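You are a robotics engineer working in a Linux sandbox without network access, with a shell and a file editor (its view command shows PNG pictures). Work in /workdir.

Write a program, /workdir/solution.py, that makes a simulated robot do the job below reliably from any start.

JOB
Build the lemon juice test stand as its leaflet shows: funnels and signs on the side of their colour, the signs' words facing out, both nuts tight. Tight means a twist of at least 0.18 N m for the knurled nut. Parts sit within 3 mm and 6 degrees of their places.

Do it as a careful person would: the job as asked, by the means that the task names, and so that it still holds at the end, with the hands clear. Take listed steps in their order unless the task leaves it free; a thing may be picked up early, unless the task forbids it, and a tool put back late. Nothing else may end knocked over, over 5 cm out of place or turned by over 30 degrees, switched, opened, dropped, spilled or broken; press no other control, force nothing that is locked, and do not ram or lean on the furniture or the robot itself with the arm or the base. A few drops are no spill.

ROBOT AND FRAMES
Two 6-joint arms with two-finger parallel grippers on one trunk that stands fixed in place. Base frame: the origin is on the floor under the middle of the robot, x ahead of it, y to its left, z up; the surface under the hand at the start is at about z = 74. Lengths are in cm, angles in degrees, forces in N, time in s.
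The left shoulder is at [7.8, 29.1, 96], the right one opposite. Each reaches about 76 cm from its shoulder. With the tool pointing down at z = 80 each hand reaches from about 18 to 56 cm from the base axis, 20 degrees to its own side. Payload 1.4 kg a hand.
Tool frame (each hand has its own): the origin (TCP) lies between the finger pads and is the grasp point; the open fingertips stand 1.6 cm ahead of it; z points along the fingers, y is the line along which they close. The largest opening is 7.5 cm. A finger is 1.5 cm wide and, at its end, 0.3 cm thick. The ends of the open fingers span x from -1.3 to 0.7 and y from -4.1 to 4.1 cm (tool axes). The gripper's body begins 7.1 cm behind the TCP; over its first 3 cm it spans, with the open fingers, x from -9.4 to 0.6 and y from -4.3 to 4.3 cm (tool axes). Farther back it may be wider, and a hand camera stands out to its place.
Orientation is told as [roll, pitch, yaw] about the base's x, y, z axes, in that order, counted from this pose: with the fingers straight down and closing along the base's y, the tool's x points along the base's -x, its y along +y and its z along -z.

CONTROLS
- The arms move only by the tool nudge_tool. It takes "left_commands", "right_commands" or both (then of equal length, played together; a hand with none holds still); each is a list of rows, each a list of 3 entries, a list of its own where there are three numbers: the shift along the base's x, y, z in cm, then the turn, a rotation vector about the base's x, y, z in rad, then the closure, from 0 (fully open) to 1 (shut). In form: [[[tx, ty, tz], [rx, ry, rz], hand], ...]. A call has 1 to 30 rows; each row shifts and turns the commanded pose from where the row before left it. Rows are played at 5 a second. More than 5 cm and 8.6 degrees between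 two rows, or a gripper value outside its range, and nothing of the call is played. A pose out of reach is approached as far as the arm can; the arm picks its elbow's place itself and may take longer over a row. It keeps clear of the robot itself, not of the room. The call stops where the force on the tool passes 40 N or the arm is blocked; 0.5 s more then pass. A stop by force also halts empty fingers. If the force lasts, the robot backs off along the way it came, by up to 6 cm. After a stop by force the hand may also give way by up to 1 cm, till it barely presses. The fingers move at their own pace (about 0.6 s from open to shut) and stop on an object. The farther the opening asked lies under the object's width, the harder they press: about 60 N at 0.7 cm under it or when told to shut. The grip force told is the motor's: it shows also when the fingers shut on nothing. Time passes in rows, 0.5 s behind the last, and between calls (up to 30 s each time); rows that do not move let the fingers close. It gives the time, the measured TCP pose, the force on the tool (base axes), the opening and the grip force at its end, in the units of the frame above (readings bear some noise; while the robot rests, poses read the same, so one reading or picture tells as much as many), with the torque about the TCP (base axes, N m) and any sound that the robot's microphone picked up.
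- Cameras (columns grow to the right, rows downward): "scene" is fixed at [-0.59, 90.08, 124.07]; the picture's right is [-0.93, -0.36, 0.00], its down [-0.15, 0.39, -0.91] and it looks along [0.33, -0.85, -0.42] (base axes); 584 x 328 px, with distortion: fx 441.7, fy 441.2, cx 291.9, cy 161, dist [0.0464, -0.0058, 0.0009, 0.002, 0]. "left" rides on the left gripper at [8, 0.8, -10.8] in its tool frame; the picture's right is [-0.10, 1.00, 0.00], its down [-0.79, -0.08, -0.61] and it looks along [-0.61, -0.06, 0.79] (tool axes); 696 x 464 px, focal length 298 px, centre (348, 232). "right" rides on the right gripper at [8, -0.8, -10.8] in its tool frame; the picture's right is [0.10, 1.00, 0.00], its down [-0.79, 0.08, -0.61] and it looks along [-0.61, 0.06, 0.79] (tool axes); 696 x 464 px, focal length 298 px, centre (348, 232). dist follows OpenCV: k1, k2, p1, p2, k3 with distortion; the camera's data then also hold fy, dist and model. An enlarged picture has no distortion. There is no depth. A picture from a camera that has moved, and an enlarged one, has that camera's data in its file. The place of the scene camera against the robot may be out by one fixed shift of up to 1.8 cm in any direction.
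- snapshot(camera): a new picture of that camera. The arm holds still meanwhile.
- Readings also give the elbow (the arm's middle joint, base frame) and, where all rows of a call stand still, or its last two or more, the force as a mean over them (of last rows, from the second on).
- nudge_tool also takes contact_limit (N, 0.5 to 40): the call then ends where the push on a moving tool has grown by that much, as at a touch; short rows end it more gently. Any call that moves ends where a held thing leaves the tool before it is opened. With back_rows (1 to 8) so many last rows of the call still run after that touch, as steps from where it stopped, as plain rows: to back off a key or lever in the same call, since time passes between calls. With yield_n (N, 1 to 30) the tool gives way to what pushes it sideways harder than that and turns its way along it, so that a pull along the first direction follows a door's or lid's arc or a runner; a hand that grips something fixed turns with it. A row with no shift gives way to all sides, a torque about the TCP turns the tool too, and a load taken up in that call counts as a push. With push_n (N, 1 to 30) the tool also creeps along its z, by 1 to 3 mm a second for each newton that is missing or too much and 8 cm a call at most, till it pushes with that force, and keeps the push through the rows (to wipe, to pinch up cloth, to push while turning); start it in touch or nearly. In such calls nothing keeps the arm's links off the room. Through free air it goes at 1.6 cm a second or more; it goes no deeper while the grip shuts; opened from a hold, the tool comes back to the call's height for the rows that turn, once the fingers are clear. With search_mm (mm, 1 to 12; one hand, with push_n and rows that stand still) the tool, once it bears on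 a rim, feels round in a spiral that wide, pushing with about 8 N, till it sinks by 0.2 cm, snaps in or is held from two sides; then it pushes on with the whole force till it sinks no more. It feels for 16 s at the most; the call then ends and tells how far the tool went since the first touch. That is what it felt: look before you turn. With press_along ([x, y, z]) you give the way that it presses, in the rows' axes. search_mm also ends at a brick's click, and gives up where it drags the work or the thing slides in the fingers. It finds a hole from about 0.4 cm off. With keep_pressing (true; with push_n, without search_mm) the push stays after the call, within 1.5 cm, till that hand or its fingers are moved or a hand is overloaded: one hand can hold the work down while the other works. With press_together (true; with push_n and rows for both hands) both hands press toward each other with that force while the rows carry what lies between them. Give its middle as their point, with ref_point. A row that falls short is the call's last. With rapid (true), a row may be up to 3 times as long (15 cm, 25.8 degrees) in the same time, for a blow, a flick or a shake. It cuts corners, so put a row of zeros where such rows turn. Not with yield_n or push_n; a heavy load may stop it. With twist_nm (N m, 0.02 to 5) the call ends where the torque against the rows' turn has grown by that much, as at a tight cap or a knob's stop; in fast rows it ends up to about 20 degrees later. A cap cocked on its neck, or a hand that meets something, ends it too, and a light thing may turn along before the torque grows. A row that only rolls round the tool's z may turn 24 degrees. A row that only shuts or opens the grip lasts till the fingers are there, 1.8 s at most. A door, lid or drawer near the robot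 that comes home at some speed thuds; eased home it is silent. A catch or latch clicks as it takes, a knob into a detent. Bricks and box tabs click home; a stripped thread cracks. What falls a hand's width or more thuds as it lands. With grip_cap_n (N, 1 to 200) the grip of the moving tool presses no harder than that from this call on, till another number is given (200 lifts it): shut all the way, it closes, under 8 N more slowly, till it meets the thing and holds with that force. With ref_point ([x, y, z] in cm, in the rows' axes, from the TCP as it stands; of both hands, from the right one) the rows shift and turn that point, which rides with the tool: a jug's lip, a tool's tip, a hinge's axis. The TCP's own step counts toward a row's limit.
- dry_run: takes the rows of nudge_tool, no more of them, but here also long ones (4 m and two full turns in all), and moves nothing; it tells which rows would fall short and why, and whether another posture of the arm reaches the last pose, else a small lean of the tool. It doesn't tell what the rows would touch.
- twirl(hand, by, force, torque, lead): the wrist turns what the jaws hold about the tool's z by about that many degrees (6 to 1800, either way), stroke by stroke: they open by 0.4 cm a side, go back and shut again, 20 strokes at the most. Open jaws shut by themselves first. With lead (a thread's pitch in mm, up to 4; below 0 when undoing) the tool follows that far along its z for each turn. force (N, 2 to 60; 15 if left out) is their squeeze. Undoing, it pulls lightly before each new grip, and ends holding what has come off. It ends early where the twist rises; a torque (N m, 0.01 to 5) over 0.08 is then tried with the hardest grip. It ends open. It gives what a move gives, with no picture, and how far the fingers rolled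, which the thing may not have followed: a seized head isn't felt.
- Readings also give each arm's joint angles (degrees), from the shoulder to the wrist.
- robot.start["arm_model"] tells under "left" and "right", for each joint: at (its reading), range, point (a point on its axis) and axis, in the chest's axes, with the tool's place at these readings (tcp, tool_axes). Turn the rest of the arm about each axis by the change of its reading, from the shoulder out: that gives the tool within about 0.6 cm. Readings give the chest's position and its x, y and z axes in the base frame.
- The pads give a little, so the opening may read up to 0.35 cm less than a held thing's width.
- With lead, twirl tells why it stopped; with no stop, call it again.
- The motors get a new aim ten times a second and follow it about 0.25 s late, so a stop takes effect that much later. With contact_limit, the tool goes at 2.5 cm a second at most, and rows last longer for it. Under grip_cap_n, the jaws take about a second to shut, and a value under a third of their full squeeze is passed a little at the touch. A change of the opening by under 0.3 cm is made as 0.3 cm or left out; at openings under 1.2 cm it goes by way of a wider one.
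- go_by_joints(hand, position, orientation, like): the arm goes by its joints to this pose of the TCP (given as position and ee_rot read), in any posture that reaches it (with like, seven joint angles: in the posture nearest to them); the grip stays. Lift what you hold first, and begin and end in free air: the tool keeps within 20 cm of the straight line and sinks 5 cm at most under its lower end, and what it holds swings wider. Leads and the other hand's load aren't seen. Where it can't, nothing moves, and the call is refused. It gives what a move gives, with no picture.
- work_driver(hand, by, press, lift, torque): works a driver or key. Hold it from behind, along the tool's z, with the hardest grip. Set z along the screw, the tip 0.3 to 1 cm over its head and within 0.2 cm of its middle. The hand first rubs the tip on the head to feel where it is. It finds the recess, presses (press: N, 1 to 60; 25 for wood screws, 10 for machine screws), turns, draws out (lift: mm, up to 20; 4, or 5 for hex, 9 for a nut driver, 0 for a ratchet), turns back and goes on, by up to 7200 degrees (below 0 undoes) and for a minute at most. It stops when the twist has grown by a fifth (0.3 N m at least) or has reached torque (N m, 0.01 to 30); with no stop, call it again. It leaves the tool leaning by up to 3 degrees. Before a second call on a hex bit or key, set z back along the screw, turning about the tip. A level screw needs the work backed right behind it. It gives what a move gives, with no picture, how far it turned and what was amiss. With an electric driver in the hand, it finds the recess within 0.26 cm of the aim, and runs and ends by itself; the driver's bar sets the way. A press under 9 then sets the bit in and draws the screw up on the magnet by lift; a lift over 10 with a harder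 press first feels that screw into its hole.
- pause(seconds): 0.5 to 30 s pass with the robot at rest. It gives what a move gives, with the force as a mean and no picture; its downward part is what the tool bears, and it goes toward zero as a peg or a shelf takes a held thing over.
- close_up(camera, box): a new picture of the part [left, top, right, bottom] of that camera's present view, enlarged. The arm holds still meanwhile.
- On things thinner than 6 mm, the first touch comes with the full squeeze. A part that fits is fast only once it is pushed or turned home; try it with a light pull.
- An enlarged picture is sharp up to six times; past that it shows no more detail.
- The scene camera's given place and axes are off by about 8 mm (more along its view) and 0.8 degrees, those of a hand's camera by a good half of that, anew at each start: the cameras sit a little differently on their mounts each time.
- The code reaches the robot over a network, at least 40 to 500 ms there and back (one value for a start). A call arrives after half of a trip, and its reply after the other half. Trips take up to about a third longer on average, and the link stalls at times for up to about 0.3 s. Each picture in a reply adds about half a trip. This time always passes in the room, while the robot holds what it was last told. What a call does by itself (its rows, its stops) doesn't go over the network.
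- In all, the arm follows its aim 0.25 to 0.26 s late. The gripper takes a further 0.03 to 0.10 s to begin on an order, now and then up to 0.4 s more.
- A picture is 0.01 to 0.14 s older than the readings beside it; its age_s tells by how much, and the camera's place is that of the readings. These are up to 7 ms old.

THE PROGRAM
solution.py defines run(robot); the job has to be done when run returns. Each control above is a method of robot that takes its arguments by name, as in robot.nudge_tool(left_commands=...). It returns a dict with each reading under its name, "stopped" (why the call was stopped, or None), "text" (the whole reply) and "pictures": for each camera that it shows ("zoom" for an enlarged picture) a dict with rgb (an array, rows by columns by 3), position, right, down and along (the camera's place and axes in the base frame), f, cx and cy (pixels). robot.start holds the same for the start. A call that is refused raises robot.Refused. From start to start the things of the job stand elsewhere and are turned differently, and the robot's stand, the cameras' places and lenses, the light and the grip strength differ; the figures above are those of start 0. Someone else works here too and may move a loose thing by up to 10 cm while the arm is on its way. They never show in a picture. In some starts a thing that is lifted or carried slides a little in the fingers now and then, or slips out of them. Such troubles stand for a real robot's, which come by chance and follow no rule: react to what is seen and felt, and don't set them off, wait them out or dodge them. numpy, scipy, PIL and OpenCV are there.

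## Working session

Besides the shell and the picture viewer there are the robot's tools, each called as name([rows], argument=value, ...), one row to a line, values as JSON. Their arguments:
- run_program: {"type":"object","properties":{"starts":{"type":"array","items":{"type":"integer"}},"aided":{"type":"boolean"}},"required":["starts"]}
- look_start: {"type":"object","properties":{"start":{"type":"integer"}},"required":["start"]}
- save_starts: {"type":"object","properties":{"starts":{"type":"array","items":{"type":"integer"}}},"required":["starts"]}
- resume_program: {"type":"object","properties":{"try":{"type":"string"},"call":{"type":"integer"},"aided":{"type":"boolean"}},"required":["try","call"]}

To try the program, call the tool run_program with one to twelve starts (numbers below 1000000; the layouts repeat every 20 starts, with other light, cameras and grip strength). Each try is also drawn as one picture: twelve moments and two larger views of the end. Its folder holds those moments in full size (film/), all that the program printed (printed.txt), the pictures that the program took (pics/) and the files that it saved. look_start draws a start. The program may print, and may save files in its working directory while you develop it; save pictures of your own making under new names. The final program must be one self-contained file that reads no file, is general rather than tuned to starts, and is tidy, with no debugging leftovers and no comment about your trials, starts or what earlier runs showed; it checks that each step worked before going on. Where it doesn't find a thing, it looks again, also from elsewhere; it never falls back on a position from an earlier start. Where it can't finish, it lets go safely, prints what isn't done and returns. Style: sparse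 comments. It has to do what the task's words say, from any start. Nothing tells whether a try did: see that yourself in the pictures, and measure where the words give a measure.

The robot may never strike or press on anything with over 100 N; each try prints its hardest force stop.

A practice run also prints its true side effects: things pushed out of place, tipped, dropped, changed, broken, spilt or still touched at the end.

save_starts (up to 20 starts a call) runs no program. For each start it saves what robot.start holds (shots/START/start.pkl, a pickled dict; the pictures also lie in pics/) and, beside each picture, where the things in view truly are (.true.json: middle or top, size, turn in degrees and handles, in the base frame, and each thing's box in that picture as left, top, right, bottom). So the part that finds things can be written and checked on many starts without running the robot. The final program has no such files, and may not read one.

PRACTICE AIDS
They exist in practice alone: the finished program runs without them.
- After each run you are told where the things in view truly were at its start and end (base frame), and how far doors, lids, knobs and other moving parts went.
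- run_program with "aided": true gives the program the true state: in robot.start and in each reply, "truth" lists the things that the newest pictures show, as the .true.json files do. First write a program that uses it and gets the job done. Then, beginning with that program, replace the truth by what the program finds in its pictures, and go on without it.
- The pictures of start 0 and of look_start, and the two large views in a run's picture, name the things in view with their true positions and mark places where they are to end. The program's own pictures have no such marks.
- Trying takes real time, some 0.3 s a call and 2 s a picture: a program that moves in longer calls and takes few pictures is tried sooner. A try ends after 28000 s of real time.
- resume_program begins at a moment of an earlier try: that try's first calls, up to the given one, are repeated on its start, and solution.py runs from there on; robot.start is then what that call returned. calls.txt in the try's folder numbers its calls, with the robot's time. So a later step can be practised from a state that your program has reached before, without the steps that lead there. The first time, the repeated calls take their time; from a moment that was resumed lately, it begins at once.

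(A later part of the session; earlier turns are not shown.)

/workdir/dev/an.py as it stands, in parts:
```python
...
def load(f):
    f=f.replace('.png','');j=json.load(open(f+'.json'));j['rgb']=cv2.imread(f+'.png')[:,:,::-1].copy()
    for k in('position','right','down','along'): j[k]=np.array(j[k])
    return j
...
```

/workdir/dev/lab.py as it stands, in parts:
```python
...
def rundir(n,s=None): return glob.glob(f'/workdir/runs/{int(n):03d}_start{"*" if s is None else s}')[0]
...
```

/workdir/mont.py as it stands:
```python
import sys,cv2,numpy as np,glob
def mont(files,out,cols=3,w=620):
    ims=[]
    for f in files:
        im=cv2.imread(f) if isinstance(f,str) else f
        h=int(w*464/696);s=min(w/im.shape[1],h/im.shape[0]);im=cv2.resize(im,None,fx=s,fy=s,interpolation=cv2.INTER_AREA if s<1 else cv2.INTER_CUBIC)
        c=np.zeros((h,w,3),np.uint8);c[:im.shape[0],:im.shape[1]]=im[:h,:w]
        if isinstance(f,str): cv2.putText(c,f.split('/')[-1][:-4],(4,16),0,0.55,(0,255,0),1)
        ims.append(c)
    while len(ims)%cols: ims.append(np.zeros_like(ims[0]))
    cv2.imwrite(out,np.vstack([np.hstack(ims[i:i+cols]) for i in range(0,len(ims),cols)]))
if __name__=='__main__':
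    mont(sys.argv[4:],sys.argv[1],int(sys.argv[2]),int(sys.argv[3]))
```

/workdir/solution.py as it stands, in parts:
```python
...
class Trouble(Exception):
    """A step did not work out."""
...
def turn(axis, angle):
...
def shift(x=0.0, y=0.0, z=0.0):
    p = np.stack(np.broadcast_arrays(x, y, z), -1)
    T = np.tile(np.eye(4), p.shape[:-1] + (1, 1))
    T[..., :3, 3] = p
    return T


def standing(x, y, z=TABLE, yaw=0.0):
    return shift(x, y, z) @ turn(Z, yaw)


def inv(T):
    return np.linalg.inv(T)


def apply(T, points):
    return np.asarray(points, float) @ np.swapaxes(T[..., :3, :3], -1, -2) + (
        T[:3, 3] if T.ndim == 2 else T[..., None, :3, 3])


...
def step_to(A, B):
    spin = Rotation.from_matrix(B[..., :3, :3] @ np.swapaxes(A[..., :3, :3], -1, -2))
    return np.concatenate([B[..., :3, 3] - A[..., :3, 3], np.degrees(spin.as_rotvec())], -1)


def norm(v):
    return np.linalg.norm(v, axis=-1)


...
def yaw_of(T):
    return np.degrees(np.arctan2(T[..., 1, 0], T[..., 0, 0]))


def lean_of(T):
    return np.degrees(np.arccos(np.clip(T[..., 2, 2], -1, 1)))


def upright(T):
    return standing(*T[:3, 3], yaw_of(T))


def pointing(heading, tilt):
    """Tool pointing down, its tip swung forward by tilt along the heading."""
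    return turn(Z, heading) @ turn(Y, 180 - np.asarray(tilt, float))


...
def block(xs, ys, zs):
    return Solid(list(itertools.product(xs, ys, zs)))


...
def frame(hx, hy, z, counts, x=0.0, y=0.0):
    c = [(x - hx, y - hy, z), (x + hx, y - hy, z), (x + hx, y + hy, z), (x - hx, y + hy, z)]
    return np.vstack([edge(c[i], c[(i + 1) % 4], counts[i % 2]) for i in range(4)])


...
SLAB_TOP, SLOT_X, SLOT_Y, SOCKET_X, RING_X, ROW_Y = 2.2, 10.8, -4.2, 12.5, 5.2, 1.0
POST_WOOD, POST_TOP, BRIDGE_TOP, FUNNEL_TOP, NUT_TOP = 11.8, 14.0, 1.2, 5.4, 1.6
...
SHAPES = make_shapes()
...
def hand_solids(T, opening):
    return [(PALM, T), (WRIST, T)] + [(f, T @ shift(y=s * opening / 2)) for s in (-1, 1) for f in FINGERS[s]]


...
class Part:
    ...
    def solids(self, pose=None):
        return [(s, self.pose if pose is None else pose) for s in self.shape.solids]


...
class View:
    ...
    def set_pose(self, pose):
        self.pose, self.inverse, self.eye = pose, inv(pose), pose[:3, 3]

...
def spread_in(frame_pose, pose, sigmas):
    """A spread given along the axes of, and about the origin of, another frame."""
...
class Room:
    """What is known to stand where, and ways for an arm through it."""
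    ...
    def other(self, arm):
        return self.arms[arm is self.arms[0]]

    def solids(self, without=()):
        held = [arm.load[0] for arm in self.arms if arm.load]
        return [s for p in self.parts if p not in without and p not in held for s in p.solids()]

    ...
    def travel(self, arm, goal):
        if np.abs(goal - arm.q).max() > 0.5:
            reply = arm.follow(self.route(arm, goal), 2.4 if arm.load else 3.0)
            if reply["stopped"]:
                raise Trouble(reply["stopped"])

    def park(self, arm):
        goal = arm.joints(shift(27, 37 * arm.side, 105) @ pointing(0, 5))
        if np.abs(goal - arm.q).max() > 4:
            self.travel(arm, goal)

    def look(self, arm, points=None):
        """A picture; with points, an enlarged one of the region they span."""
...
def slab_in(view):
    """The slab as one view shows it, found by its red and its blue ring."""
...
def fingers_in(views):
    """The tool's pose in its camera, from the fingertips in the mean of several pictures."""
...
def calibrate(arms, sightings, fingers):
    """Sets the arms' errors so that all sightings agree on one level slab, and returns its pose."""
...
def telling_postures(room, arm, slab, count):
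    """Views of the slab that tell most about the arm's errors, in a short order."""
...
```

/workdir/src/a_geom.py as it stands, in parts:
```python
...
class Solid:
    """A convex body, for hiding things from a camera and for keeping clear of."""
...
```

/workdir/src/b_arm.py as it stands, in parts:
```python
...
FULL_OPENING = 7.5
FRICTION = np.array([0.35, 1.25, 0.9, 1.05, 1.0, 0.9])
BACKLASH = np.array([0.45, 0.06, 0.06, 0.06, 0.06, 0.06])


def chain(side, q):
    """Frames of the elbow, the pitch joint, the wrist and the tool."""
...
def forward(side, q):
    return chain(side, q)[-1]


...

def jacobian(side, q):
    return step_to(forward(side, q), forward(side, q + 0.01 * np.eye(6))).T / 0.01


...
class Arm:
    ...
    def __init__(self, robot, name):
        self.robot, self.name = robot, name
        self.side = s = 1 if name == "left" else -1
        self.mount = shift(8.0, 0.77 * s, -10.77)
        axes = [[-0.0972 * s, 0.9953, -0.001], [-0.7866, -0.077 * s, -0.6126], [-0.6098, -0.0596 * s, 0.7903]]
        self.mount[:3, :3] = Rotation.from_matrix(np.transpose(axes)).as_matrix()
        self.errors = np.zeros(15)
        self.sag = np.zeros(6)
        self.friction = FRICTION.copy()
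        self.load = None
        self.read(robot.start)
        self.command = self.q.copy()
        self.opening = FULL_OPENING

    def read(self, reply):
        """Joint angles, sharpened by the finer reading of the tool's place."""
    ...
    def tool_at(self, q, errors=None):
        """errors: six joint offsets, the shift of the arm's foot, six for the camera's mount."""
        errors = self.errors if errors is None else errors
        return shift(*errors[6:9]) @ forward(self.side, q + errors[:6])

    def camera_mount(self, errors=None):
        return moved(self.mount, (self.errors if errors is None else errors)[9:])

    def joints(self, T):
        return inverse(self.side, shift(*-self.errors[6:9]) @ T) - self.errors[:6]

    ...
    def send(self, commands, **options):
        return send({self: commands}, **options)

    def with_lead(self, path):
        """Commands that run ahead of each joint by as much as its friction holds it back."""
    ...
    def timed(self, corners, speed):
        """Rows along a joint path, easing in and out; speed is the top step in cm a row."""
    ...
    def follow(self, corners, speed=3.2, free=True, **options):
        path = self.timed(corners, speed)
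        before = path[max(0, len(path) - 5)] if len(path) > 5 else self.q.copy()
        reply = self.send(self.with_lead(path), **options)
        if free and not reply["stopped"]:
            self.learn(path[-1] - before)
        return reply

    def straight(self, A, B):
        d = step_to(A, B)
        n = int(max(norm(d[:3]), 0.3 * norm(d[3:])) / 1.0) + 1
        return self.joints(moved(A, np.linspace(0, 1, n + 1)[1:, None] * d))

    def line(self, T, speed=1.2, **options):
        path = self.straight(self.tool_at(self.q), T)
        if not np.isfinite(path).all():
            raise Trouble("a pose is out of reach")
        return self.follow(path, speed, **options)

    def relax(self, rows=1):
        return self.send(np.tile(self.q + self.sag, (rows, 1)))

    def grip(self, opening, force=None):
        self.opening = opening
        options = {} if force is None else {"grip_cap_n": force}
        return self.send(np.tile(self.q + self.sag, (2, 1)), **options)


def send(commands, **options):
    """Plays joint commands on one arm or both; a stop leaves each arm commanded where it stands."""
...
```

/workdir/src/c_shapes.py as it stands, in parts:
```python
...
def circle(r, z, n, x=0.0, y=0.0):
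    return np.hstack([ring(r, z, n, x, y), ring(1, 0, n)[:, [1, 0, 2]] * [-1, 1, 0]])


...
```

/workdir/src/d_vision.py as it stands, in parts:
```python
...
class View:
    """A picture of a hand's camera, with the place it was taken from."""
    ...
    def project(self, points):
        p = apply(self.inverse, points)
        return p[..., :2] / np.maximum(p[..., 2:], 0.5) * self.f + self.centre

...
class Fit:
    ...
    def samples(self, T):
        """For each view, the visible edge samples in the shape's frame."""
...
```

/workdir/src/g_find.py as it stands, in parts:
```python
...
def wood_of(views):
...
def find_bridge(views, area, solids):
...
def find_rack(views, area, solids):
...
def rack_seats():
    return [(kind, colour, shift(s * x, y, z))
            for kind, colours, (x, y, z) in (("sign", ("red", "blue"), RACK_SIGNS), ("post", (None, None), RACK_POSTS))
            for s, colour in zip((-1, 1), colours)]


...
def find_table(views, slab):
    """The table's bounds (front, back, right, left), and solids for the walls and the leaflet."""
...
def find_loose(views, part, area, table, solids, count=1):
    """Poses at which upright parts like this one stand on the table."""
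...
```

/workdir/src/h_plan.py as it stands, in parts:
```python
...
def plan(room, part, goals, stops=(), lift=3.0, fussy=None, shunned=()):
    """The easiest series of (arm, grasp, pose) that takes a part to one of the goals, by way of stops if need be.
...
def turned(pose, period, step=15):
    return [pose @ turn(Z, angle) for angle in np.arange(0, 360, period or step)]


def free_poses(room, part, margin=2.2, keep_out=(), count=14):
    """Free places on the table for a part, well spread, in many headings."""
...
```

```bash
cd /workdir && python3 - <<'EOF'
s=open('src/b_arm.py').read()
s=s.replace('''BACKLASH = np.array([0.45, 0.06, 0.06, 0.06, 0.06, 0.06])
''','''BACKLASH = np.array([0.45, 0.06, 0.06, 0.06, 0.06, 0.06])
STIFFNESS = np.array([80, 80, 80, 10, 10, 10.0])
PULSE_SLOPE = np.array([1.0, 1.4, 1.0, 2.3, 2.2, 2.0])
''')
s=s.replace('''def jacobian(side, q):
    return step_to(forward(side, q), forward(side, q + 0.01 * np.eye(6))).T / 0.01
''','''def jacobian(side, q, point=np.eye(4)):
    return step_to(forward(side, q) @ point, forward(side, q + 0.01 * np.eye(6)) @ point).T / 0.01
''')
s=s.replace('''        self.load = None
''','''        self.threshold = np.tile(1.4 * FRICTION, (2, 1))
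        self.load = None
''')
s=s.replace('''    def relax(self, rows=1):''','''    def pulse(self, step):
        """Jerks each joint just hard enough to slip by its small step, and leaves the arm slack."""
        way, rest, before = np.sign(step), self.q + self.sag, self.q.copy()
        which = (way > 0).astype(int), np.arange(6)
        self.send([rest, rest + way * self.threshold[which] + PULSE_SLOPE * step, rest])
        made = way * (self.q - before)
        say('      pulse', step, self.q - before, self.threshold[which]) #dev
        short = np.clip(PULSE_SLOPE * (np.abs(step) - made), -0.4, 0.4) + 0.1 * (made < 0.01)
        self.threshold[which] = np.clip(self.threshold[which] + 0.6 * short * np.abs(way), 0.4 * FRICTION, 2.6 * FRICTION)

    def trim(self, T, point, across=0.04, along=0.08, tries=8):
        """Brings a point that rides with the tool to where the tool pose T has it."""
        weight = 1 / np.array([across, across, along, 0.6, 0.6, 12 * across])
        for _ in range(tries):
            miss = step_to(self.tool @ point, T @ point) * weight
            if norm(miss) < 1.4:
                break
            J = jacobian(self.side, self.q, point) * weight[:, None]
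            options = []
            for used in map(np.array, itertools.product((0, 1), repeat=6)):
                A = J * used
                step = np.linalg.solve(A.T @ A + 0.3 * np.eye(6), A.T @ miss)
                scatter = norm(J.T) * used * (np.array([0.06, 0.03, 0.03, 0.04, 0.04, 0.04]) + 0.25 * np.abs(step))
                options.append((norm(miss - A @ step) ** 2 + norm(scatter) ** 2, step))
            step = min(options, key=lambda option: option[0])[1]
            if not step.any():
                break
            self.pulse(np.clip(step, -0.9, 0.9))
        say('     trim', _, step_to(self.tool @ point, T @ point)) #dev

    def bracing(self, force, point):
        """How far the joints must be commanded past their place for a point of the tool to exert a force."""
        J = jacobian(self.side, self.q, point)
        return np.degrees(np.degrees(J[:3]).T @ force / 100 / STIFFNESS)

    def wiggle(self, force, point, rows=8, strength=1.3):
        """Presses down while the wrist shakes off its friction."""
        push = self.bracing(np.array([0, 0, -force]), point)
        push[1:3] += np.sign(push[1:3]) * self.friction[1:3]
        k = np.arange(rows)[:, None]
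        shake = np.hstack([np.zeros((rows, 3)), np.cos(k * np.pi / 2 + np.array([0, 1, 0.5]) * np.pi / 2)])
        fade = np.minimum(1, (rows - 1 - k) / 2)
        return self.send(self.q + self.sag + push * np.minimum(1, (k + 1) / 3) + strength * fade * shake * self.friction)

    def relax(self, rows=1):''')
open('src/b_arm.py','w').write(s)
EOF
cat > src/i_survey.py <<'EOF'
# ---------------------------------------------------------------- the first look round

LOOSE = (("funnel", "red", 1), ("funnel", "blue", 1), ("cone", None, 2), ("sieve", None, 2), ("nut", None, 2), ("glass", None, 2))


def look_from(room, x, y, z, tilt):
    """Both hands go to a place high over the table, mirrored, and take a picture."""
    send({arm: arm.with_lead(arm.timed([arm.joints(shift(x, y * arm.side, z) @ pointing(0, tilt))], 3)) for arm in room.arms})
    return [room.look(arm) for arm in room.arms]


def calibrate_on_slab(room):
    views, sightings = [], []

    def add(view):
        views.append(view)
        fit = slab_in(view)
        if fit:
            sightings.append((view, view.inverse @ fit.pose))

    for count, place in enumerate(((25, 27, 107, 0), (33, 25, 109, 25), (30, 18, 108, 12), (36, 20, 104, 20))):
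        if count < 2 or len(sightings) < 2:
            for view in look_from(room, *place):
                add(view)
    if not sightings:
        raise Trouble("the slab is nowhere to be seen")
    slab = calibrate(room.arms, sightings, {})
    room.fixtures.append((block((slab[0, 3] + 4, 120), (-70, 70), (60, 108)), np.eye(4)))
    for arm in room.arms:
        room.park(room.other(arm))
        for q in telling_postures(room, arm, slab, 7):
            room.travel(arm, q)
            add(room.look(arm))
    room.park(room.arms[1])
    own = {arm: [view for view in views if view.arm is arm] for arm in room.arms}
    slab = calibrate(room.arms, sightings, {arm: fingers_in(own[arm]) for arm in room.arms})
    say('calibrated', len(sightings), slab[:2, 3], yaw_of(slab), [a.errors for a in room.arms]) #dev
    for view in views:
        tool = view.arm.tool_at(view.posture)
        view.set_pose(tool @ view.arm.camera_mount())
        view.hands = hand_solids(tool, FULL_OPENING)
    for arm in room.arms:
        arm.wood = wood_of(own[arm])
    return slab, views


def take_stock(room, slab, views):
    """Lists the parts that the views show; tells if those are all."""
    room.table, fixtures = find_table(views, slab)
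    front, back, right, left = room.table
    area, top = (front + 0.5, min(back, front + 58), right + 1, left - 1), (front + 1, back - 1, right + 1, left - 1)
    room.parts, leaflet = [Part("slab", slab)], fixtures[2:]
    bridge = find_bridge(views, area, room.solids())
    if bridge is not None:
        room.parts.append(Part("bridge", bridge))
    for kind, colour, count in LOOSE:
        if kind == "sieve":
            rack = find_rack(views, area, room.solids() + leaflet)
            if rack is not None:
                room.parts += [Part("rack", rack)] + [Part(k, rack @ T, c) for k, c, T in rack_seats()]
        poses = find_loose(views, Part(kind, None, colour), area, top, room.solids() + leaflet, count)
        room.parts += [Part(kind, pose, colour) for pose in poses]
    return fixtures, len(room.parts) == 17


def survey(room):
    slab, views = calibrate_on_slab(room)
    rounds = (((-24, 18, 100, 0), (-24, 40, 100, 0), (-14, 38, 102, 14)), ((-30, 30, 102, -10), (-12, 20, 104, 25), (-10, 42, 104, 35)))
    for places in rounds:
        for ahead, y, z, tilt in places:
            views += look_from(room, np.clip(slab[0, 3] + ahead, 25, 42), y, z, tilt)
        fixtures, complete = take_stock(room, slab, views)
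        if complete:
            break
    room.fixtures = fixtures
    say('stock', np.array(room.table), [(p.name, p.pose[:2, 3], round(float(yaw_of(p.pose)))) for p in room.parts]) #dev
EOF
cat > src/j_hands.py <<'EOF'
# ---------------------------------------------------------------- taking and placing

GRIP_FORCE = dict(sign=25, glass=14, post=30, bridge=30, nut=25, funnel=30, sieve=25, cone=20)
# How far a part is inside what takes it.
DEPTH = dict(sign=1.2, glass=0.6, post=1.8, bridge=2.2, nut=0.0, funnel=2.0, sieve=1.0, cone=2.5)
GOOD_MATCH = 0.3


def corners_of(part, pose=None):
    return apply(part.pose if pose is None else pose, np.vstack([s.corners for s in part.shape.solids]))


def in_the_way(room, part):
    held = [s for arm in room.arms if arm.load and arm.load[0] is not part for s in arm.load[0].solids(arm.tool @ arm.load[1])]
    return room.solids([part]) + held


def fit_standing(room, part, views, sideways=0.3, turning=1.5):
    spread = [sideways, sideways, 0.12, 0.4, 0.4, turning if part.shape.period else 0]
    fit = Fit(part.shape, upright(part.pose), spread, views, in_the_way(room, part))
    say('    see', part.name, round(fit.match, 2), fit.count, step_to(part.pose, fit.pose), getattr(fit, 'doubt', None)) #dev
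    return fit


def fit_held(room, arm, views, looseness=1.0):
    part, held = arm.load
    tool = arm.tool
    sigmas = np.array([0.12, 0.04, 0.12, 0.8, 2.0, 0.8]) * looseness
    fit = Fit(part.shape, tool @ held, spread_in(tool, tool @ held, sigmas), views, in_the_way(room, part))
    say('    held', part.name, round(fit.match, 2), fit.count, step_to(held, inv(tool) @ fit.pose), getattr(fit, 'doubt', None)) #dev
    if fit.match > GOOD_MATCH:
        arm.load = part, inv(tool) @ fit.pose
    return fit


def pick(room, arm, part, grasp):
    """Takes the part and lifts it. False if a closer look calls for another plan."""
    room.park(room.other(arm))
    arm.opening = grasp.opening
    room.travel(arm, arm.joints(part.pose @ grasp.pose @ shift(z=-BACK_OFF)))
    view = room.look(arm, np.vstack([corners_of(part, shift(d, d) @ part.pose) for d in (-0.7, 0.7)]))
    fit = fit_standing(room, part, [view], 0.4, 25 if part.kind == "sieve" else 3)
    if fit.match < GOOD_MATCH:
        raise Trouble(f"the {part.name} is not where it was")
    change = step_to(part.pose, fit.pose)
    part.pose = upright(fit.pose)
    if abs(change[5]) > 6 or norm(change[:3]) > 1.2:
        return False
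    tool = part.pose @ grasp.pose
    arm.follow(np.vstack([arm.straight(A, B) for A, B in ((arm.tool, tool @ shift(z=-3)), (tool @ shift(z=-3), tool))]), 1.0)
    arm.trim(tool, np.eye(4), 0.09, 0.1)
    held = inv(arm.tool) @ part.pose
    arm.grip(0, GRIP_FORCE[part.kind])
    say('    width', arm.width) #dev
    arm.load = part, shift(y=-(held @ grasp.pose)[1, 3]) @ held
    fit_held(room, arm, [room.look(arm, corners_of(part))])
    arm.line(shift(z=lift_for(part)) @ arm.tool)
    fit_held(room, arm, [room.look(arm, corners_of(part, arm.tool @ arm.load[1]))], 0.6)
    return True


def lift_for(part):
    return dict(sign=3.0, post=3.6).get(part.kind, max(2.5, DEPTH[part.kind] + 1.4))


def let_go(room, arm, opening):
    part, held = arm.load
    arm.relax()
    part.pose = upright(arm.tool @ held)
    arm.load = None
    arm.grip(opening)
    arm.line(arm.tool @ shift(z=-BACK_OFF))


def aim(room, arm, seat, yaw):
    """Looks at the held part and its seat together; gives the pose that the part is to have."""
    part, held = arm.load
    wide = room.look(arm)
    near = room.look(arm, np.vstack([corners_of(part, arm.tool @ held), corners_of(part, seat.pose())]))
    fit_held(room, arm, [near], 0.7)
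    for support in seat.supports:
        fit = fit_standing(room, support, [wide, near] if support.kind in ("slab", "bridge") else [near], 0.2, 0.7)
        if fit.match > GOOD_MATCH:
            support.pose = fit.pose
    return seat.pose() @ turn(Z, yaw)


def insert(room, arm, seat, goal):
    part = arm.load[0]
    depth, yaw = DEPTH[part.kind], yaw_of(inv(seat.pose()) @ goal)

    def tool_for(height):
        return shift(z=height) @ goal @ inv(arm.load[1])

    def height():
        return (arm.tool @ arm.load[1])[2, 3] - goal[2, 3]

    room.travel(arm, arm.joints(tool_for(depth + 1.4)))
    goal = aim(room, arm, seat, yaw)
    arm.line(tool_for(depth + 0.3), 0.8)
    for attempt in range(6):
        arm.trim(tool_for(depth + 0.25), arm.load[1], 0.07)
        goal = aim(room, arm, seat, yaw)
        arm.trim(tool_for(depth + 0.2), arm.load[1], 0.035)
        probe = min(depth, 0.8)
        arm.line(tool_for(depth - probe), 0.5, free=False)
        say('    probe', step_to(goal, arm.tool @ arm.load[1])) #dev
        if height() > depth - 0.55 * probe:
            arm.wiggle(3, arm.load[1])
            say('    wiggle', step_to(goal, arm.tool @ arm.load[1])) #dev
        if height() < depth - 0.55 * probe:
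            break
        arm.line(tool_for(depth + 0.4), 0.5, free=False)
    else:
        raise Trouble(f"the {part.name} does not go in")
    arm.line(shift(z=-height() - 0.2) @ arm.tool, 0.6, free=False)
    say('    down', step_to(goal, arm.tool @ arm.load[1])) #dev
    arm.wiggle(3, arm.load[1])
    say('    home', step_to(goal, arm.tool @ arm.load[1])) #dev
    aim(room, arm, seat, yaw) #dev


def set_down(room, arm, pose):
    held = arm.load[1]
    room.travel(arm, arm.joints(shift(z=2.5) @ pose @ inv(held)))
    fit_held(room, arm, [room.look(arm, corners_of(arm.load[0], arm.tool @ held))], 0.7)
    arm.line(shift(z=-0.25) @ pose @ inv(arm.load[1]), 0.7, free=False)
EOF
cat > src/k_job.py <<'EOF'
# ---------------------------------------------------------------- the job

class Seat:
    """A place in the stand: on top of its supports, at an offset in the first one's frame."""

    def __init__(self, room, kind, side):
        self.room, self.kind, self.side = room, kind, side
        self.colour = ("red" if side > 0 else "blue") if kind in ("sign", "funnel") else kind
        self.part = None

    def below(self, kind, side=None):
        return next(s.part for s in self.room.seats if s.kind == kind and side in (None, s.side))

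    @property
    def supports(self):
        if self.kind == "bridge":
            return [self.below("post", 1), self.below("post", -1)]
        if self.kind in ("nut", "funnel"):
            return [self.below("bridge")]
        if self.kind in ("sieve", "cone"):
            return [self.below("funnel" if self.kind == "sieve" else "sieve", self.side)]
        return [self.room.parts[0]]

    def pose(self):
        slab, T, s = self.room.parts[0].pose, self.supports[0].pose, self.side
        if self.kind == "bridge":
            a, b = (apply(post.pose, [0, 0, POST_TOP]) for post in self.supports)
            return standing(*(a + b) / 2 - [0, 0, POST_TOP - POST_WOOD], np.degrees(np.arctan2(*(a - b)[1::-1])))
        if self.kind in ("nut", "funnel"):
            T = T @ turn(Z, 180 * (abs(yaw_of(inv(slab) @ T)) > 90))
        offset = dict(sign=(s * SLOT_X, SLOT_Y, SLAB_TOP - DEPTH["sign"]), glass=(s * RING_X, ROW_Y, SLAB_TOP - DEPTH["glass"]),
                      post=(s * SOCKET_X, ROW_Y, SLAB_TOP - DEPTH["post"]), nut=(s * SOCKET_X, 0, BRIDGE_TOP),
                      funnel=(s * RING_X, 0, BRIDGE_TOP - DEPTH["funnel"]), sieve=(0, 0, 4.4), cone=(0, 0, 0.7))[self.kind]
        return standing(*apply(T, offset), yaw_of(slab if self.kind == "sieve" else T))


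def fill(room, seat):
    free = [p for p in room.parts if (p.kind, p.colour) == (seat.kind, seat.colour) and not p.done]
    part = min(free, key=lambda p: norm(p.pose[:2, 3] - seat.pose()[:2, 3]))
    for _ in range(6):
        stops = [] if part.kind in ("sign", "post", "bridge") else free_poses(room, part)
        fussy = (lambda tools: (180 - lean_of(tools)) / 2) if part.kind == "nut" else None
        legs = plan(room, part, turned(seat.pose(), part.shape.period), stops, lift_for(part), fussy)
        arm, grasp, goal = legs[0]
        say(room.robot.t, len(room.robot.log), part.name, seat.side, [(a.name, round(180 - lean_of(g.pose)), T[:2, 3]) for a, g, T in legs]) #dev
        if not pick(room, arm, part, grasp):
            continue
        checkpoint(room, 'held') #dev
        if len(legs) > 1:
            set_down(room, arm, goal)
            let_go(room, arm, grasp.opening)
            continue
        insert(room, arm, seat, goal)
        let_go(room, arm, grasp.opening)
        fit = fit_standing(room, part, [room.look(arm, corners_of(part))])
        part.pose, part.done, seat.part = fit.pose, True, part
        say('    result', step_to(seat.pose(), part.pose)) #dev
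        return


def build(room):
    for seat in room.seats:
        if seat.part is None:
            fill(room, seat)
            checkpoint(room, f'{seat.kind}{seat.side}') #dev


def run(robot):
    room = Room(robot)
    survey(room)
    room.seats = [Seat(room, kind, side) for kind in ("sign", "glass", "post", "bridge", "nut", "funnel", "sieve", "cone")
                  for side in ((0,) if kind == "bridge" else (1, -1))]
    checkpoint(room, 'survey') #dev
    build(room)
EOF
cat > dev/rec.py <<'EOF'
import pickle, time, base64, zlib, traceback, io
np.set_printoptions(precision=2, suppress=True, linewidth=220)
def say(*a):
    print(*[str(x).replace('array(','').replace('np.float64','') for x in a],file=open('say.txt','a'))
class Rec:
    def __init__(s,robot,base=0):
        s._r=robot;s.start=robot.start;s.Refused=robot.Refused;s.log=[None]*base+[('start',{},s.strip(robot.start))];s.t=0;s.views=[]
    def strip(s,r):
        r=dict(r)
        if 'pictures' in r: r['pictures']={k:{a:b for a,b in p.items() if a!='rgb'} for k,p in r['pictures'].items()}
        return r
    def __getattr__(s,name):
        if name.startswith('__'): raise AttributeError(name)
        def f(**kw):
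            try: r=getattr(s._r,name)(**kw)
            except s.Refused as e:
                s.log.append((name,kw,{'refused':str(e)}));say('   REFUSED',len(s.log)-1,e);raise
            s.log.append((name,kw,s.strip(r)));s.t=r.get('time_s',s.t);s.last=r
            if r.get('stopped'): say('   STOP',len(s.log)-1,r['stopped'])
            for l in r.get('text','').split('\n'):
                if 'sound' in l or 'heard' in l: say('   SOUND',len(s.log)-1,l)
            return r
        return f
    def save(s): pickle.dump(s.log,open('log.pkl','wb'))
class _P(pickle.Pickler):
    def persistent_id(s,o):
        if isinstance(o,type) and globals().get(o.__name__) is o and o.__module__==Room.__module__: return ('c',o.__name__)
        if type(o).__name__=='Rec': return ('r',)
        if isinstance(o,Shape):
            for k,v in SHAPES.items():
                if v is o: return ('s',k)
def dumps(o):
    b=io.BytesIO();_P(b).dump(o);return b.getvalue()
def loads(data,robot):
    class U(pickle.Unpickler):
        def persistent_load(s,p): return robot if p[0]=='r' else globals()[p[1]] if p[0]=='c' else SHAPES[p[1]]
    return U(io.BytesIO(data)).load()
class Halt(BaseException): pass
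STOP_AT=None;STATE=None
def checkpoint(room,name):
    n=len(room.robot.log)-1
    open(f'ck_{n:04d}_{name}.pkl','wb').write(dumps(room));say('CK',n,name,room.robot.t,round(time.time()-T0))
    if name==STOP_AT: raise Halt()
T0=time.time()
_Fit=Fit
class Fit(_Fit):
    def __init__(s,shape,guess,spread,views,others=(),*a,**k):
        super().__init__(shape,guess,spread,views,others,*a,**k)
        kind=[n for n,v in SHAPES.items() if v is shape]
        if kind and REC and all(hasattr(v,'call') for v in views):
            with open('fits.pkl','ab') as f: f.write(dumps(dict(kind=kind[0],guess=guess,spread=s.spread,pose=s.pose,match=s.match,others=[(o.corners,T) for o,T in others],views=[dict(call=v.call,f=v.f,centre=v.centre,pose=v.pose,hands=[(o.corners,T) for o,T in v.hands]) for v in views])))
_look=Room.look
def _looked(room,arm,points=None):
    v=_look(room,arm,points);v.call=len(room.robot.log)-1;return v
Room.look=_looked
REC=None
_run=run
def run(robot):
    global REC
    REC=r=Rec(robot,STATE[0] if STATE else 0)
    try:
        if STATE: resumed(loads(zlib.decompress(base64.b64decode(STATE[1])),r))
        else: _run(r)
    except Halt: pass
    except Exception:
        say(traceback.format_exc());print(traceback.format_exc()[-600:])
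    finally: r.save()
def resumed(room): build(room)
EOF
cat > mk.py <<'EOF'
"""python3 mk.py [final] [stop=NAME] [from=RUN:CALL[:START]] [extra.py]"""
import sys,glob,base64,zlib,re
src=''.join(open(f).read() for f in sorted(glob.glob('src/*.py')))
if 'final' in sys.argv:
    src=''.join(l for l in src.splitlines(True) if not l.rstrip().endswith('#dev')).rstrip()+'\n'
else:
    src+='\n'+open('dev/rec.py').read()
    for a in sys.argv[1:]:
        if a.startswith('stop='): src+=f'STOP_AT={a[5:]!r}\n'
        elif a.startswith('from='):
            r,c,*s=a[5:].split(':');f=glob.glob(f'runs/{int(r):03d}_start{s[0] if s else "*"}/ck_{int(c):04d}_*.pkl')[0];print(f)
            src+=f'STATE=({int(c)},{base64.b64encode(zlib.compress(open(f,"rb").read()))!r})\n'
        else: src+=open(a).read()
compile(src,'solution.py','exec');open('solution.py','w').write(src)
EOF
python3 mk.py stop=post-1
```

```text
(no output)
```

run_program(starts=[0])

```text
start 0: the program ran to its end; ended at 207 s after 91 calls; force stops 0; side effects: jt sign red is still touched; picture: runs/019_start0/film.png
truly, at the start (base frame, cm): marble slab middle [44.0, 4.0, 75.1], turned -101.0 degrees; funnel bridge middle [30.9, 4.5, 74.6], turned -90.0 degrees; square post middle [52.0, 36.6, 81.4], turned -79.0 degrees; test glass middle [27.8, 44.2, 77.8], turned -43.0 degrees; blue sign middle [47.8, 27.7, 77.7], turned -79.0 degrees; blue funnel middle [66.7, -37.2, 76.7], turned -74.0 degrees; pip sieve middle [36.3, -21.1, 75.6], turned 177.0 degrees; reamer cone middle [21.5, 0.7, 76.7], turned 163.0 degrees; square post middle [53.3, 29.5, 81.4], turned -79.0 degrees; test glass middle [27.2, 35.1, 77.8], turned 159.0 degrees; red sign middle [46.1, 36.3, 77.7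], turned -79.0 degrees; red funnel middle [53.4, -21.8, 76.7], turned -118.0 degrees; pip sieve middle [30.1, -34.3, 75.6], turned -23.0 degrees; reamer cone middle [40.6, -33.1, 76.7], turned -130.0 degrees; knurled nut middle [35.6, 23.3, 74.8], turned -103.0 degrees; knurled nut middle [23.8, 7.9, 74.8], turned 1.0 degrees
truly, at the end (base frame, cm): marble slab middle [44.0, 4.0, 75.1], turned -101.0 degrees; funnel bridge middle [30.9, 4.5, 74.6], turned -90.0 degrees; square post middle [52.0, 36.6, 81.4], turned -79.0 degrees; test glass middle [27.8, 44.2, 77.8], turned -43.0 degrees; blue sign middle [47.7, 27.7, 77.7], turned -79.0 degrees; blue funnel middle [66.7, -37.2, 76.7], turned -74.0 degrees; pip sieve middle [36.3, -21.1, 75.6], turned 177.0 degrees; reamer cone middle [21.5, 0.7, 76.7], turned 163.0 degrees; square post middle [53.3, 29.5, 81.4], turned -79.0 degrees; test glass middle [27.2, 35.1, 77.8], turned 159.0 degrees; red sign middle [37.8, -5.6, 78.6], turned -101.0 degrees; red funnel middle [53.4, -21.8, 76.7], turned -118.0 degrees; pip sieve middle [30.1, -34.3, 75.6], turned -23.0 degrees; reamer cone middle [40.6, -33.1, 76.7], turned -130.0 degrees; knurled nut middle [35.6, 23.3, 74.8], turned -103.0 degrees; knurled nut middle [23.8, 7.9, 74.8], turned 1.0 degrees
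^^^^^^^^^^^^^^^^^^^^^^^^^^^^^^^^^^^^^^^^^^^^^^^^^^^^^^^^^^^^^^^^
  File "solution.py", line 251, in send
    return send({self: commands}, **options)
  File "solution.py", line 365, in send
    reply = robot.nudge_tool(**rows, **options)
  File "solution.py", line 1574, in f
    try: r=getattr(s._r,name)(**kw)
           ~~~~~~~~~~~~~~~~~~^^^^^^
           ~~~~~~~~~~~~^^
Refused: row 2 steps farther than a row can; nothing moved
```

```bash
cd /workdir && cut -c1-260 runs/019_start0/say.txt | head -90
```

```text
calibrated 18 [42.72  4.17] -100.33865680853779 [[ 0.43, -0.62,  0.24,  3.53, -0.18, -0.63,  0.18, -0.15, -0.67, -0.09, -0.43,  0.21, -0.07, -0.15,  0.16]), [ 0.91,  0.25, -0.2 ,  1.88,  2.06, -1.6 , -0.18,  0.15, -0.28,  0.1 , -0.64, -0.61, -0.17,  0.12,  0.0
stock [ 18.   89.  -53.5  56.5] [('slab', [42.72,  4.17]), -100), ('bridge', [29.59,  4.63]), 90), ('red funnel', [ 52.91, -21.77]), -117), ('blue funnel', [ 66.08, -36.23]), -136), ('cone', [ 39.34, -32.8 ]), 0), ('cone', [20.01,  0.87]), 0), ('rack', [48.45,
CK 49 survey 120.8 58
120.8 50 red sign 1 [('left', 28, [36.65, -5.7 ]))]
    see red sign 0.87 42 [ 0.26  0.05 -0.1   0.14  0.13 -0.2 ] [0.04 0.02 0.02 0.29 0.38 0.69]
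      pulse [ 0.    0.   -0.12 -0.18 -0.41 -0.27] [-0.03  0.06 -0.06  0.01 -0.1  -0.1 ] [0.49 1.75 1.26 1.47 1.4  1.26]
      pulse [ 0.    0.   -0.16  0.   -0.11 -0.13] [-0.11  0.01 -0.01 -0.   -0.08 -0.1 ] [0.49 1.75 1.3  1.77 1.64 1.46]
      pulse [ 0.    0.   -0.15  0.   -0.36 -0.19] [-0.09  0.05 -0.05 -0.01 -0.18 -0.09] [0.49 1.75 1.45 1.77 1.68 1.5 ]
      pulse [ 0.    0.   -0.13  0.   -0.37 -0.21] [-0.01  0.   -0.   -0.   -0.12 -0.1 ] [0.49 1.75 1.51 1.77 1.91 1.61]
      pulse [ 0.    0.   -0.13  0.   -0.16  0.  ] [-0.1  -0.01 -0.    0.   -0.1  -0.  ] [0.49 1.75 1.65 1.77 2.15 1.74]
      pulse [ 0.19  0.   -0.12  0.    0.    0.  ] [-0.02  0.03 -0.23 -0.07 -0.01 -0.05] [0.49 1.75 1.78 1.77 2.23 1.74]
      pulse [0.18 0.   0.   0.28 0.   0.  ] [ 0.02 -0.01 -0.    0.11  0.01  0.05] [0.68 1.75 1.72 1.47 2.23 1.74]
      pulse [0.14 0.   0.   0.16 0.   0.  ] [ 0.07 -0.02 -0.02  0.11  0.   -0.02] [0.77 1.75 1.72 1.7  2.23 1.74]
     trim 7 [-0.03  0.04 -0.03 -0.29  0.22 -0.05]
    width 5.9
    held red sign 0.93 42 [-0.08  0.03 -0.02 -0.15  0.51  0.11] [0.06 0.02 0.02 0.32 1.01 0.62]
    held red sign 0.96 32 [-0.   -0.    0.01 -0.    0.17  0.01] [0.05 0.01 0.02 0.26 0.81 0.4 ]
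CK 65 held 161.9 69
    held red sign 0.9 32 [ 0.    0.    0.02 -0.03  0.56  0.06] [0.05 0.02 0.02 0.3  0.96 0.47]
    see slab 0.85 251 [-0.01 -0.37  0.24 -0.89 -0.2  -0.  ] [0.02 0.01 0.01 0.09 0.1  0.12]
      pulse [ 0.    0.35  0.    0.    0.   -0.3 ] [ 0.16 -0.09 -0.   -0.1   0.09 -0.17] [0.49 1.75 1.72 1.77 2.23 1.74]
      pulse [0.   0.36 0.   0.   0.21 0.21] [ 0.07  0.06  0.06 -0.04  0.11  0.25] [0.49 2.05 1.72 1.77 1.4  1.26]
      pulse [0.   0.24 0.   0.   0.18 0.  ] [ 0.09  0.42 -0.06  0.03  0.19  0.01] [0.49 2.29 1.72 1.77 1.52 1.9 ]
      pulse [ 0.   -0.15  0.    0.    0.17  0.  ] [ 0.04 -0.03  0.08 -0.11  0.2   0.02] [0.49 1.75 1.72 1.77 1.51 1.9 ]
      pulse [ 0.   -0.14  0.    0.    0.    0.  ] [-0.04  0.01 -0.   -0.01  0.   -0.02] [0.49 1.86 1.72 1.77 2.23 1.9 ]
      pulse [ 0.   -0.14  0.    0.   -0.12  0.07] [-0.    0.01 -0.08  0.12 -0.03 -0.01] [0.49 2.04 1.72 1.77 2.23 1.21]
      pulse [ 0.   -0.12  0.    0.   -0.08  0.  ] [-0.01 -0.02  0.08 -0.1  -0.06  0.  ] [0.49 2.23 1.72 1.77 2.35 1.9 ]
      pulse [ 0.   -0.14  0.    0.    0.    0.  ] [ 0.06 -0.   -0.08  0.1   0.05  0.03] [0.49 2.32 1.72 1.77 2.37 1.9 ]
     trim 7 [-0.02 -0.08  0.08  0.35 -0.56  0.1 ]
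    held red sign 0.83 42 [ 0.22 -0.03 -0.13  0.16  3.06  0.04] [0.04 0.02 0.03 0.26 0.55 0.45]
    see slab 0.86 176 [ 0.1   0.13  0.04 -0.08  0.05 -0.13] [0.02 0.01 0.01 0.11 0.12 0.17]
      pulse [ 0.    0.    0.   -0.43 -0.77  0.31] [ 0.04  0.    0.02 -0.07 -0.71  0.4 ] [0.49 2.49 1.72 1.77 2.37 1.36]
      pulse [ 0.    0.    0.   -0.38  0.   -0.23] [-0.03  0.02 -0.02 -0.43 -0.07 -0.2 ] [0.49 2.49 1.72 2.01 2.46 1.9 ]
      pulse [0.   0.   0.   0.   0.   0.36] [-0.08  0.   -0.    0.   -0.01  0.29] [0.49 2.49 1.72 1.94 2.46 1.25]
      pulse [ 0.    0.    0.    0.   -0.24  0.  ] [ 0.05 -0.02  0.01  0.02 -0.31  0.02] [0.49 2.49 1.72 1.94 2.46 1.93]
      pulse [ 0.    0.    0.    0.    0.3  -0.13] [ 0.02 -0.    0.01 -0.01  0.32 -0.12] [0.49 2.49 1.72 1.94 1.47 1.93]
      pulse [0.   0.   0.   0.   0.   0.06] [-0.01  0.   -0.    0.01 -0.01  0.09] [0.49 2.49 1.72 1.94 2.37 1.33]
     trim 6 [-0.01  0.01  0.   -0.38 -2.7   0.24]
    probe [ 0.08 -0.11  1.14 -0.33 -0.15 -0.11]
    wiggle [ 0.1  -0.07  1.06 -0.42 -0.08 -0.08]
      pulse [ 0.   -0.19 -0.23 -0.09  0.29  0.  ] [-0.12  0.07  0.01 -0.06  0.22  0.08] [0.49 2.49 1.72 1.94 1.44 1.94]
   REFUSED 91 row 2 steps farther than a row can; nothing moved
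Traceback (most recent call last):
  File "solution.py", line 1622, in run
    else: _run(r)
          ~~~~^^^
  File "solution.py", line 1558, in run
    build(room)
    ~~~~~^^^^^^
  File "solution.py", line 1548, in build
    fill(room, seat)
    ~~~~^^^^^^^^^^^^
  File "solution.py", line 1537, in fill
    insert(room, arm, seat, goal)
    ~~~~~~^^^^^^^^^^^^^^^^^^^^^^^
  File "solution.py", line 1459, in insert
    arm.trim(tool_for(depth + 0.25), arm.load[1], 0.07)
    ~~~~~~~~^^^^^^^^^^^^^^^^^^^^^^^^^^^^^^^^^^^^^^^^^^^
  File "solution.py", line 332, in trim
    self.pulse(np.clip(step, -0.9, 0.9))
    ~~~~~~~~~~^^^^^^^^^^^^^^^^^^^^^^^^^^
  File "solution.py", line 309, in pulse
    self.send([rest, rest + way * self.threshold[which] + PULSE_SLOPE * step, rest])
    ~~~~~~~~~^^^^^^^^^^^^^^^^^^^^^^^^^^^^^^^^^^^^^^^^^^^^^^^^^^^^^^^^^^^^^^^^^^^^^^^
  File "solution.py", line 251, in send
    return send({self: commands}, **options)
  File "solution.py", line 365, in send
    reply = robot.nudge_tool(**rows, **options)
  File "solution.py", line 1574, in f
    try: r=getattr(s._r,name)(**kw)
           ~~~~~~~~~~~~~~~~~~^^^^^^
Refused: row 2 steps farther than a row can; nothing moved
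```

```bash
cd /workdir && cat >> dev/lab.py <<'EOF'
import io
def fits(d):
    class U(pickle.Unpickler):
        def persistent_load(s,p): return None if p[0]=='r' else globals()[p[1]] if p[0]=='c' else SHAPES[p[1]]
    f=open(d+'/fits.pkl','rb');out=[]
    while True:
        try: out.append(U(f).load())
        except EOFError: return out
def ck(d,call):
    class U(pickle.Unpickler):
        def persistent_load(s,p): return None if p[0]=='r' else globals()[p[1]] if p[0]=='c' else SHAPES[p[1]]
    return U(open(glob.glob(f'{d}/ck_{call:04d}_*')[0],'rb')).load()
def view_of(d,v):
    V=View.__new__(View);f=[x for x in glob.glob(f'{d}/pics/{v["call"]:03d}_*.png')][0]
    V.rgb=cv2.imread(f)[:,:,::-1].copy();V.f=v['f'];V.centre=v['centre'];V.set_pose(v['pose']);V.hands=[(Solid(c),T) for c,T in v['hands']];V.call=v['call'];return V
def refit(d,F,**k): return Fit(SHAPES[F['kind']],F['guess'],k.pop('spread',F['spread']),[view_of(d,v) for v in F['views']],[(Solid(c),T) for c,T in F['others']],**k)
def show(d,calls,out='v/a.png',cols=3,w=620):
    """pictures with the visible edge samples of all fits made on them"""
    FS=fits(d);ims=[]
    for c in calls:
        im=None
        for F in FS:
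            for v in F['views']:
                if v['call']!=c: continue
                V=view_of(d,v)
                if im is None: im=cv2.resize((255*(V.rgb[:,:,::-1]/255.)**.75).astype(np.uint8),None,fx=1.5,fy=1.5,interpolation=cv2.INTER_CUBIC)
                f=Fit.__new__(Fit);f.shape=SHAPES[F['kind']];f.views=[V];f.blockers=[[(Solid(c_),T) for c_,T in F['others']]+V.hands]
                E=f.samples(F['pose'])[0]
                for p in (V.project(apply(F['pose'],E[:,:3]))+.5)*1.5-.5: cv2.circle(im,(int(p[0]*16),int(p[1]*16)),30,(0,255,0) if F['match']>.3 else (255,0,255),-1,cv2.LINE_AA,4)
        if im is None: im=cv2.imread(glob.glob(f'{d}/pics/{c:03d}_*.png')[0])
        cv2.putText(im,str(c),(5,30),0,1,(0,255,255),2);ims.append(im)
    mont(ims,out,cols,w)
EOF
cat > show.py <<'EOF'
exec(open('/workdir/dev/lab.py').read())
a=sys.argv[1].split(':');d=rundir(*a);calls=[int(c) for c in sys.argv[2:]]
show(d,calls,cols=min(len(calls),2 if len(calls)<=4 else 3),w=900 if len(calls)<=4 else 620)
EOF
python3 - <<'EOF'
exec(open('/workdir/dev/lab.py').read())
for F in fits(rundir(19)): print(F['kind'],[v['call'] for v in F['views']],end='; ')
EOF
python3 show.py 19 67 68 78 79
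```

```text
slab [2]; slab [3]; slab [5]; slab [6]; slab [9]; slab [11]; slab [13]; slab [15]; slab [17]; slab [19]; slab [21]; slab [26]; slab [28]; slab [31]; slab [33]; slab [35]; slab [37]; slab [39]; bridge [42, 43, 2]; funnel [13, 35, 37]; funnel [48, 45, 5]; funnel [35, 13, 39]; funnel [49, 13, 35]; funnel [37, 11, 48]; funnel [49, 6, 46]; cone [49, 46, 35]; cone [42, 43, 26]; cone [35, 49, 46]; cone [42, 43, 19]; sieve [35, 13, 39]; sieve [46, 43, 3]; sieve [15, 19, 17]; sieve [6, 13, 35]; nut [42, 48, 35]; nut [42, 19, 43]; nut [42, 19, 43]; nut [42, 48, 45]; glass [45, 42, 9]; glass [45, 42, 9]; glass [37, 6, 3]; glass [6, 49, 3]; sign [52]; sign [63]; sign [65]; sign [69]; slab [68, 69]; sign [80]; slab [79, 80]; Traceback (most recent call last):
  File "/workdir/show.py", line 3, in <module>
    show(d,calls,cols=min(len(calls),2 if len(calls)<=4 else 3),w=900 if len(calls)<=4 else 620)
    ~~~~^^^^^^^^^^^^^^^^^^^^^^^^^^^^^^^^^^^^^^^^^^^^^^^^^^^^^^^^^^^^^^^^^^^^^^^^^^^^^^^^^^^^^^^^
  File "<string>", line 72, in show
IndexError: list index out of range
```

```bash
cd /workdir && python3 show.py 19 68 69 79 80
```

```text
Traceback (most recent call last):
  File "/workdir/show.py", line 3, in <module>
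    show(d,calls,cols=min(len(calls),2 if len(calls)<=4 else 3),w=900 if len(calls)<=4 else 620)
    ~~~~^^^^^^^^^^^^^^^^^^^^^^^^^^^^^^^^^^^^^^^^^^^^^^^^^^^^^^^^^^^^^^^^^^^^^^^^^^^^^^^^^^^^^^^^
  File "<string>", line 67, in show
  File "<string>", line 56, in view_of
IndexError: list index out of range
```

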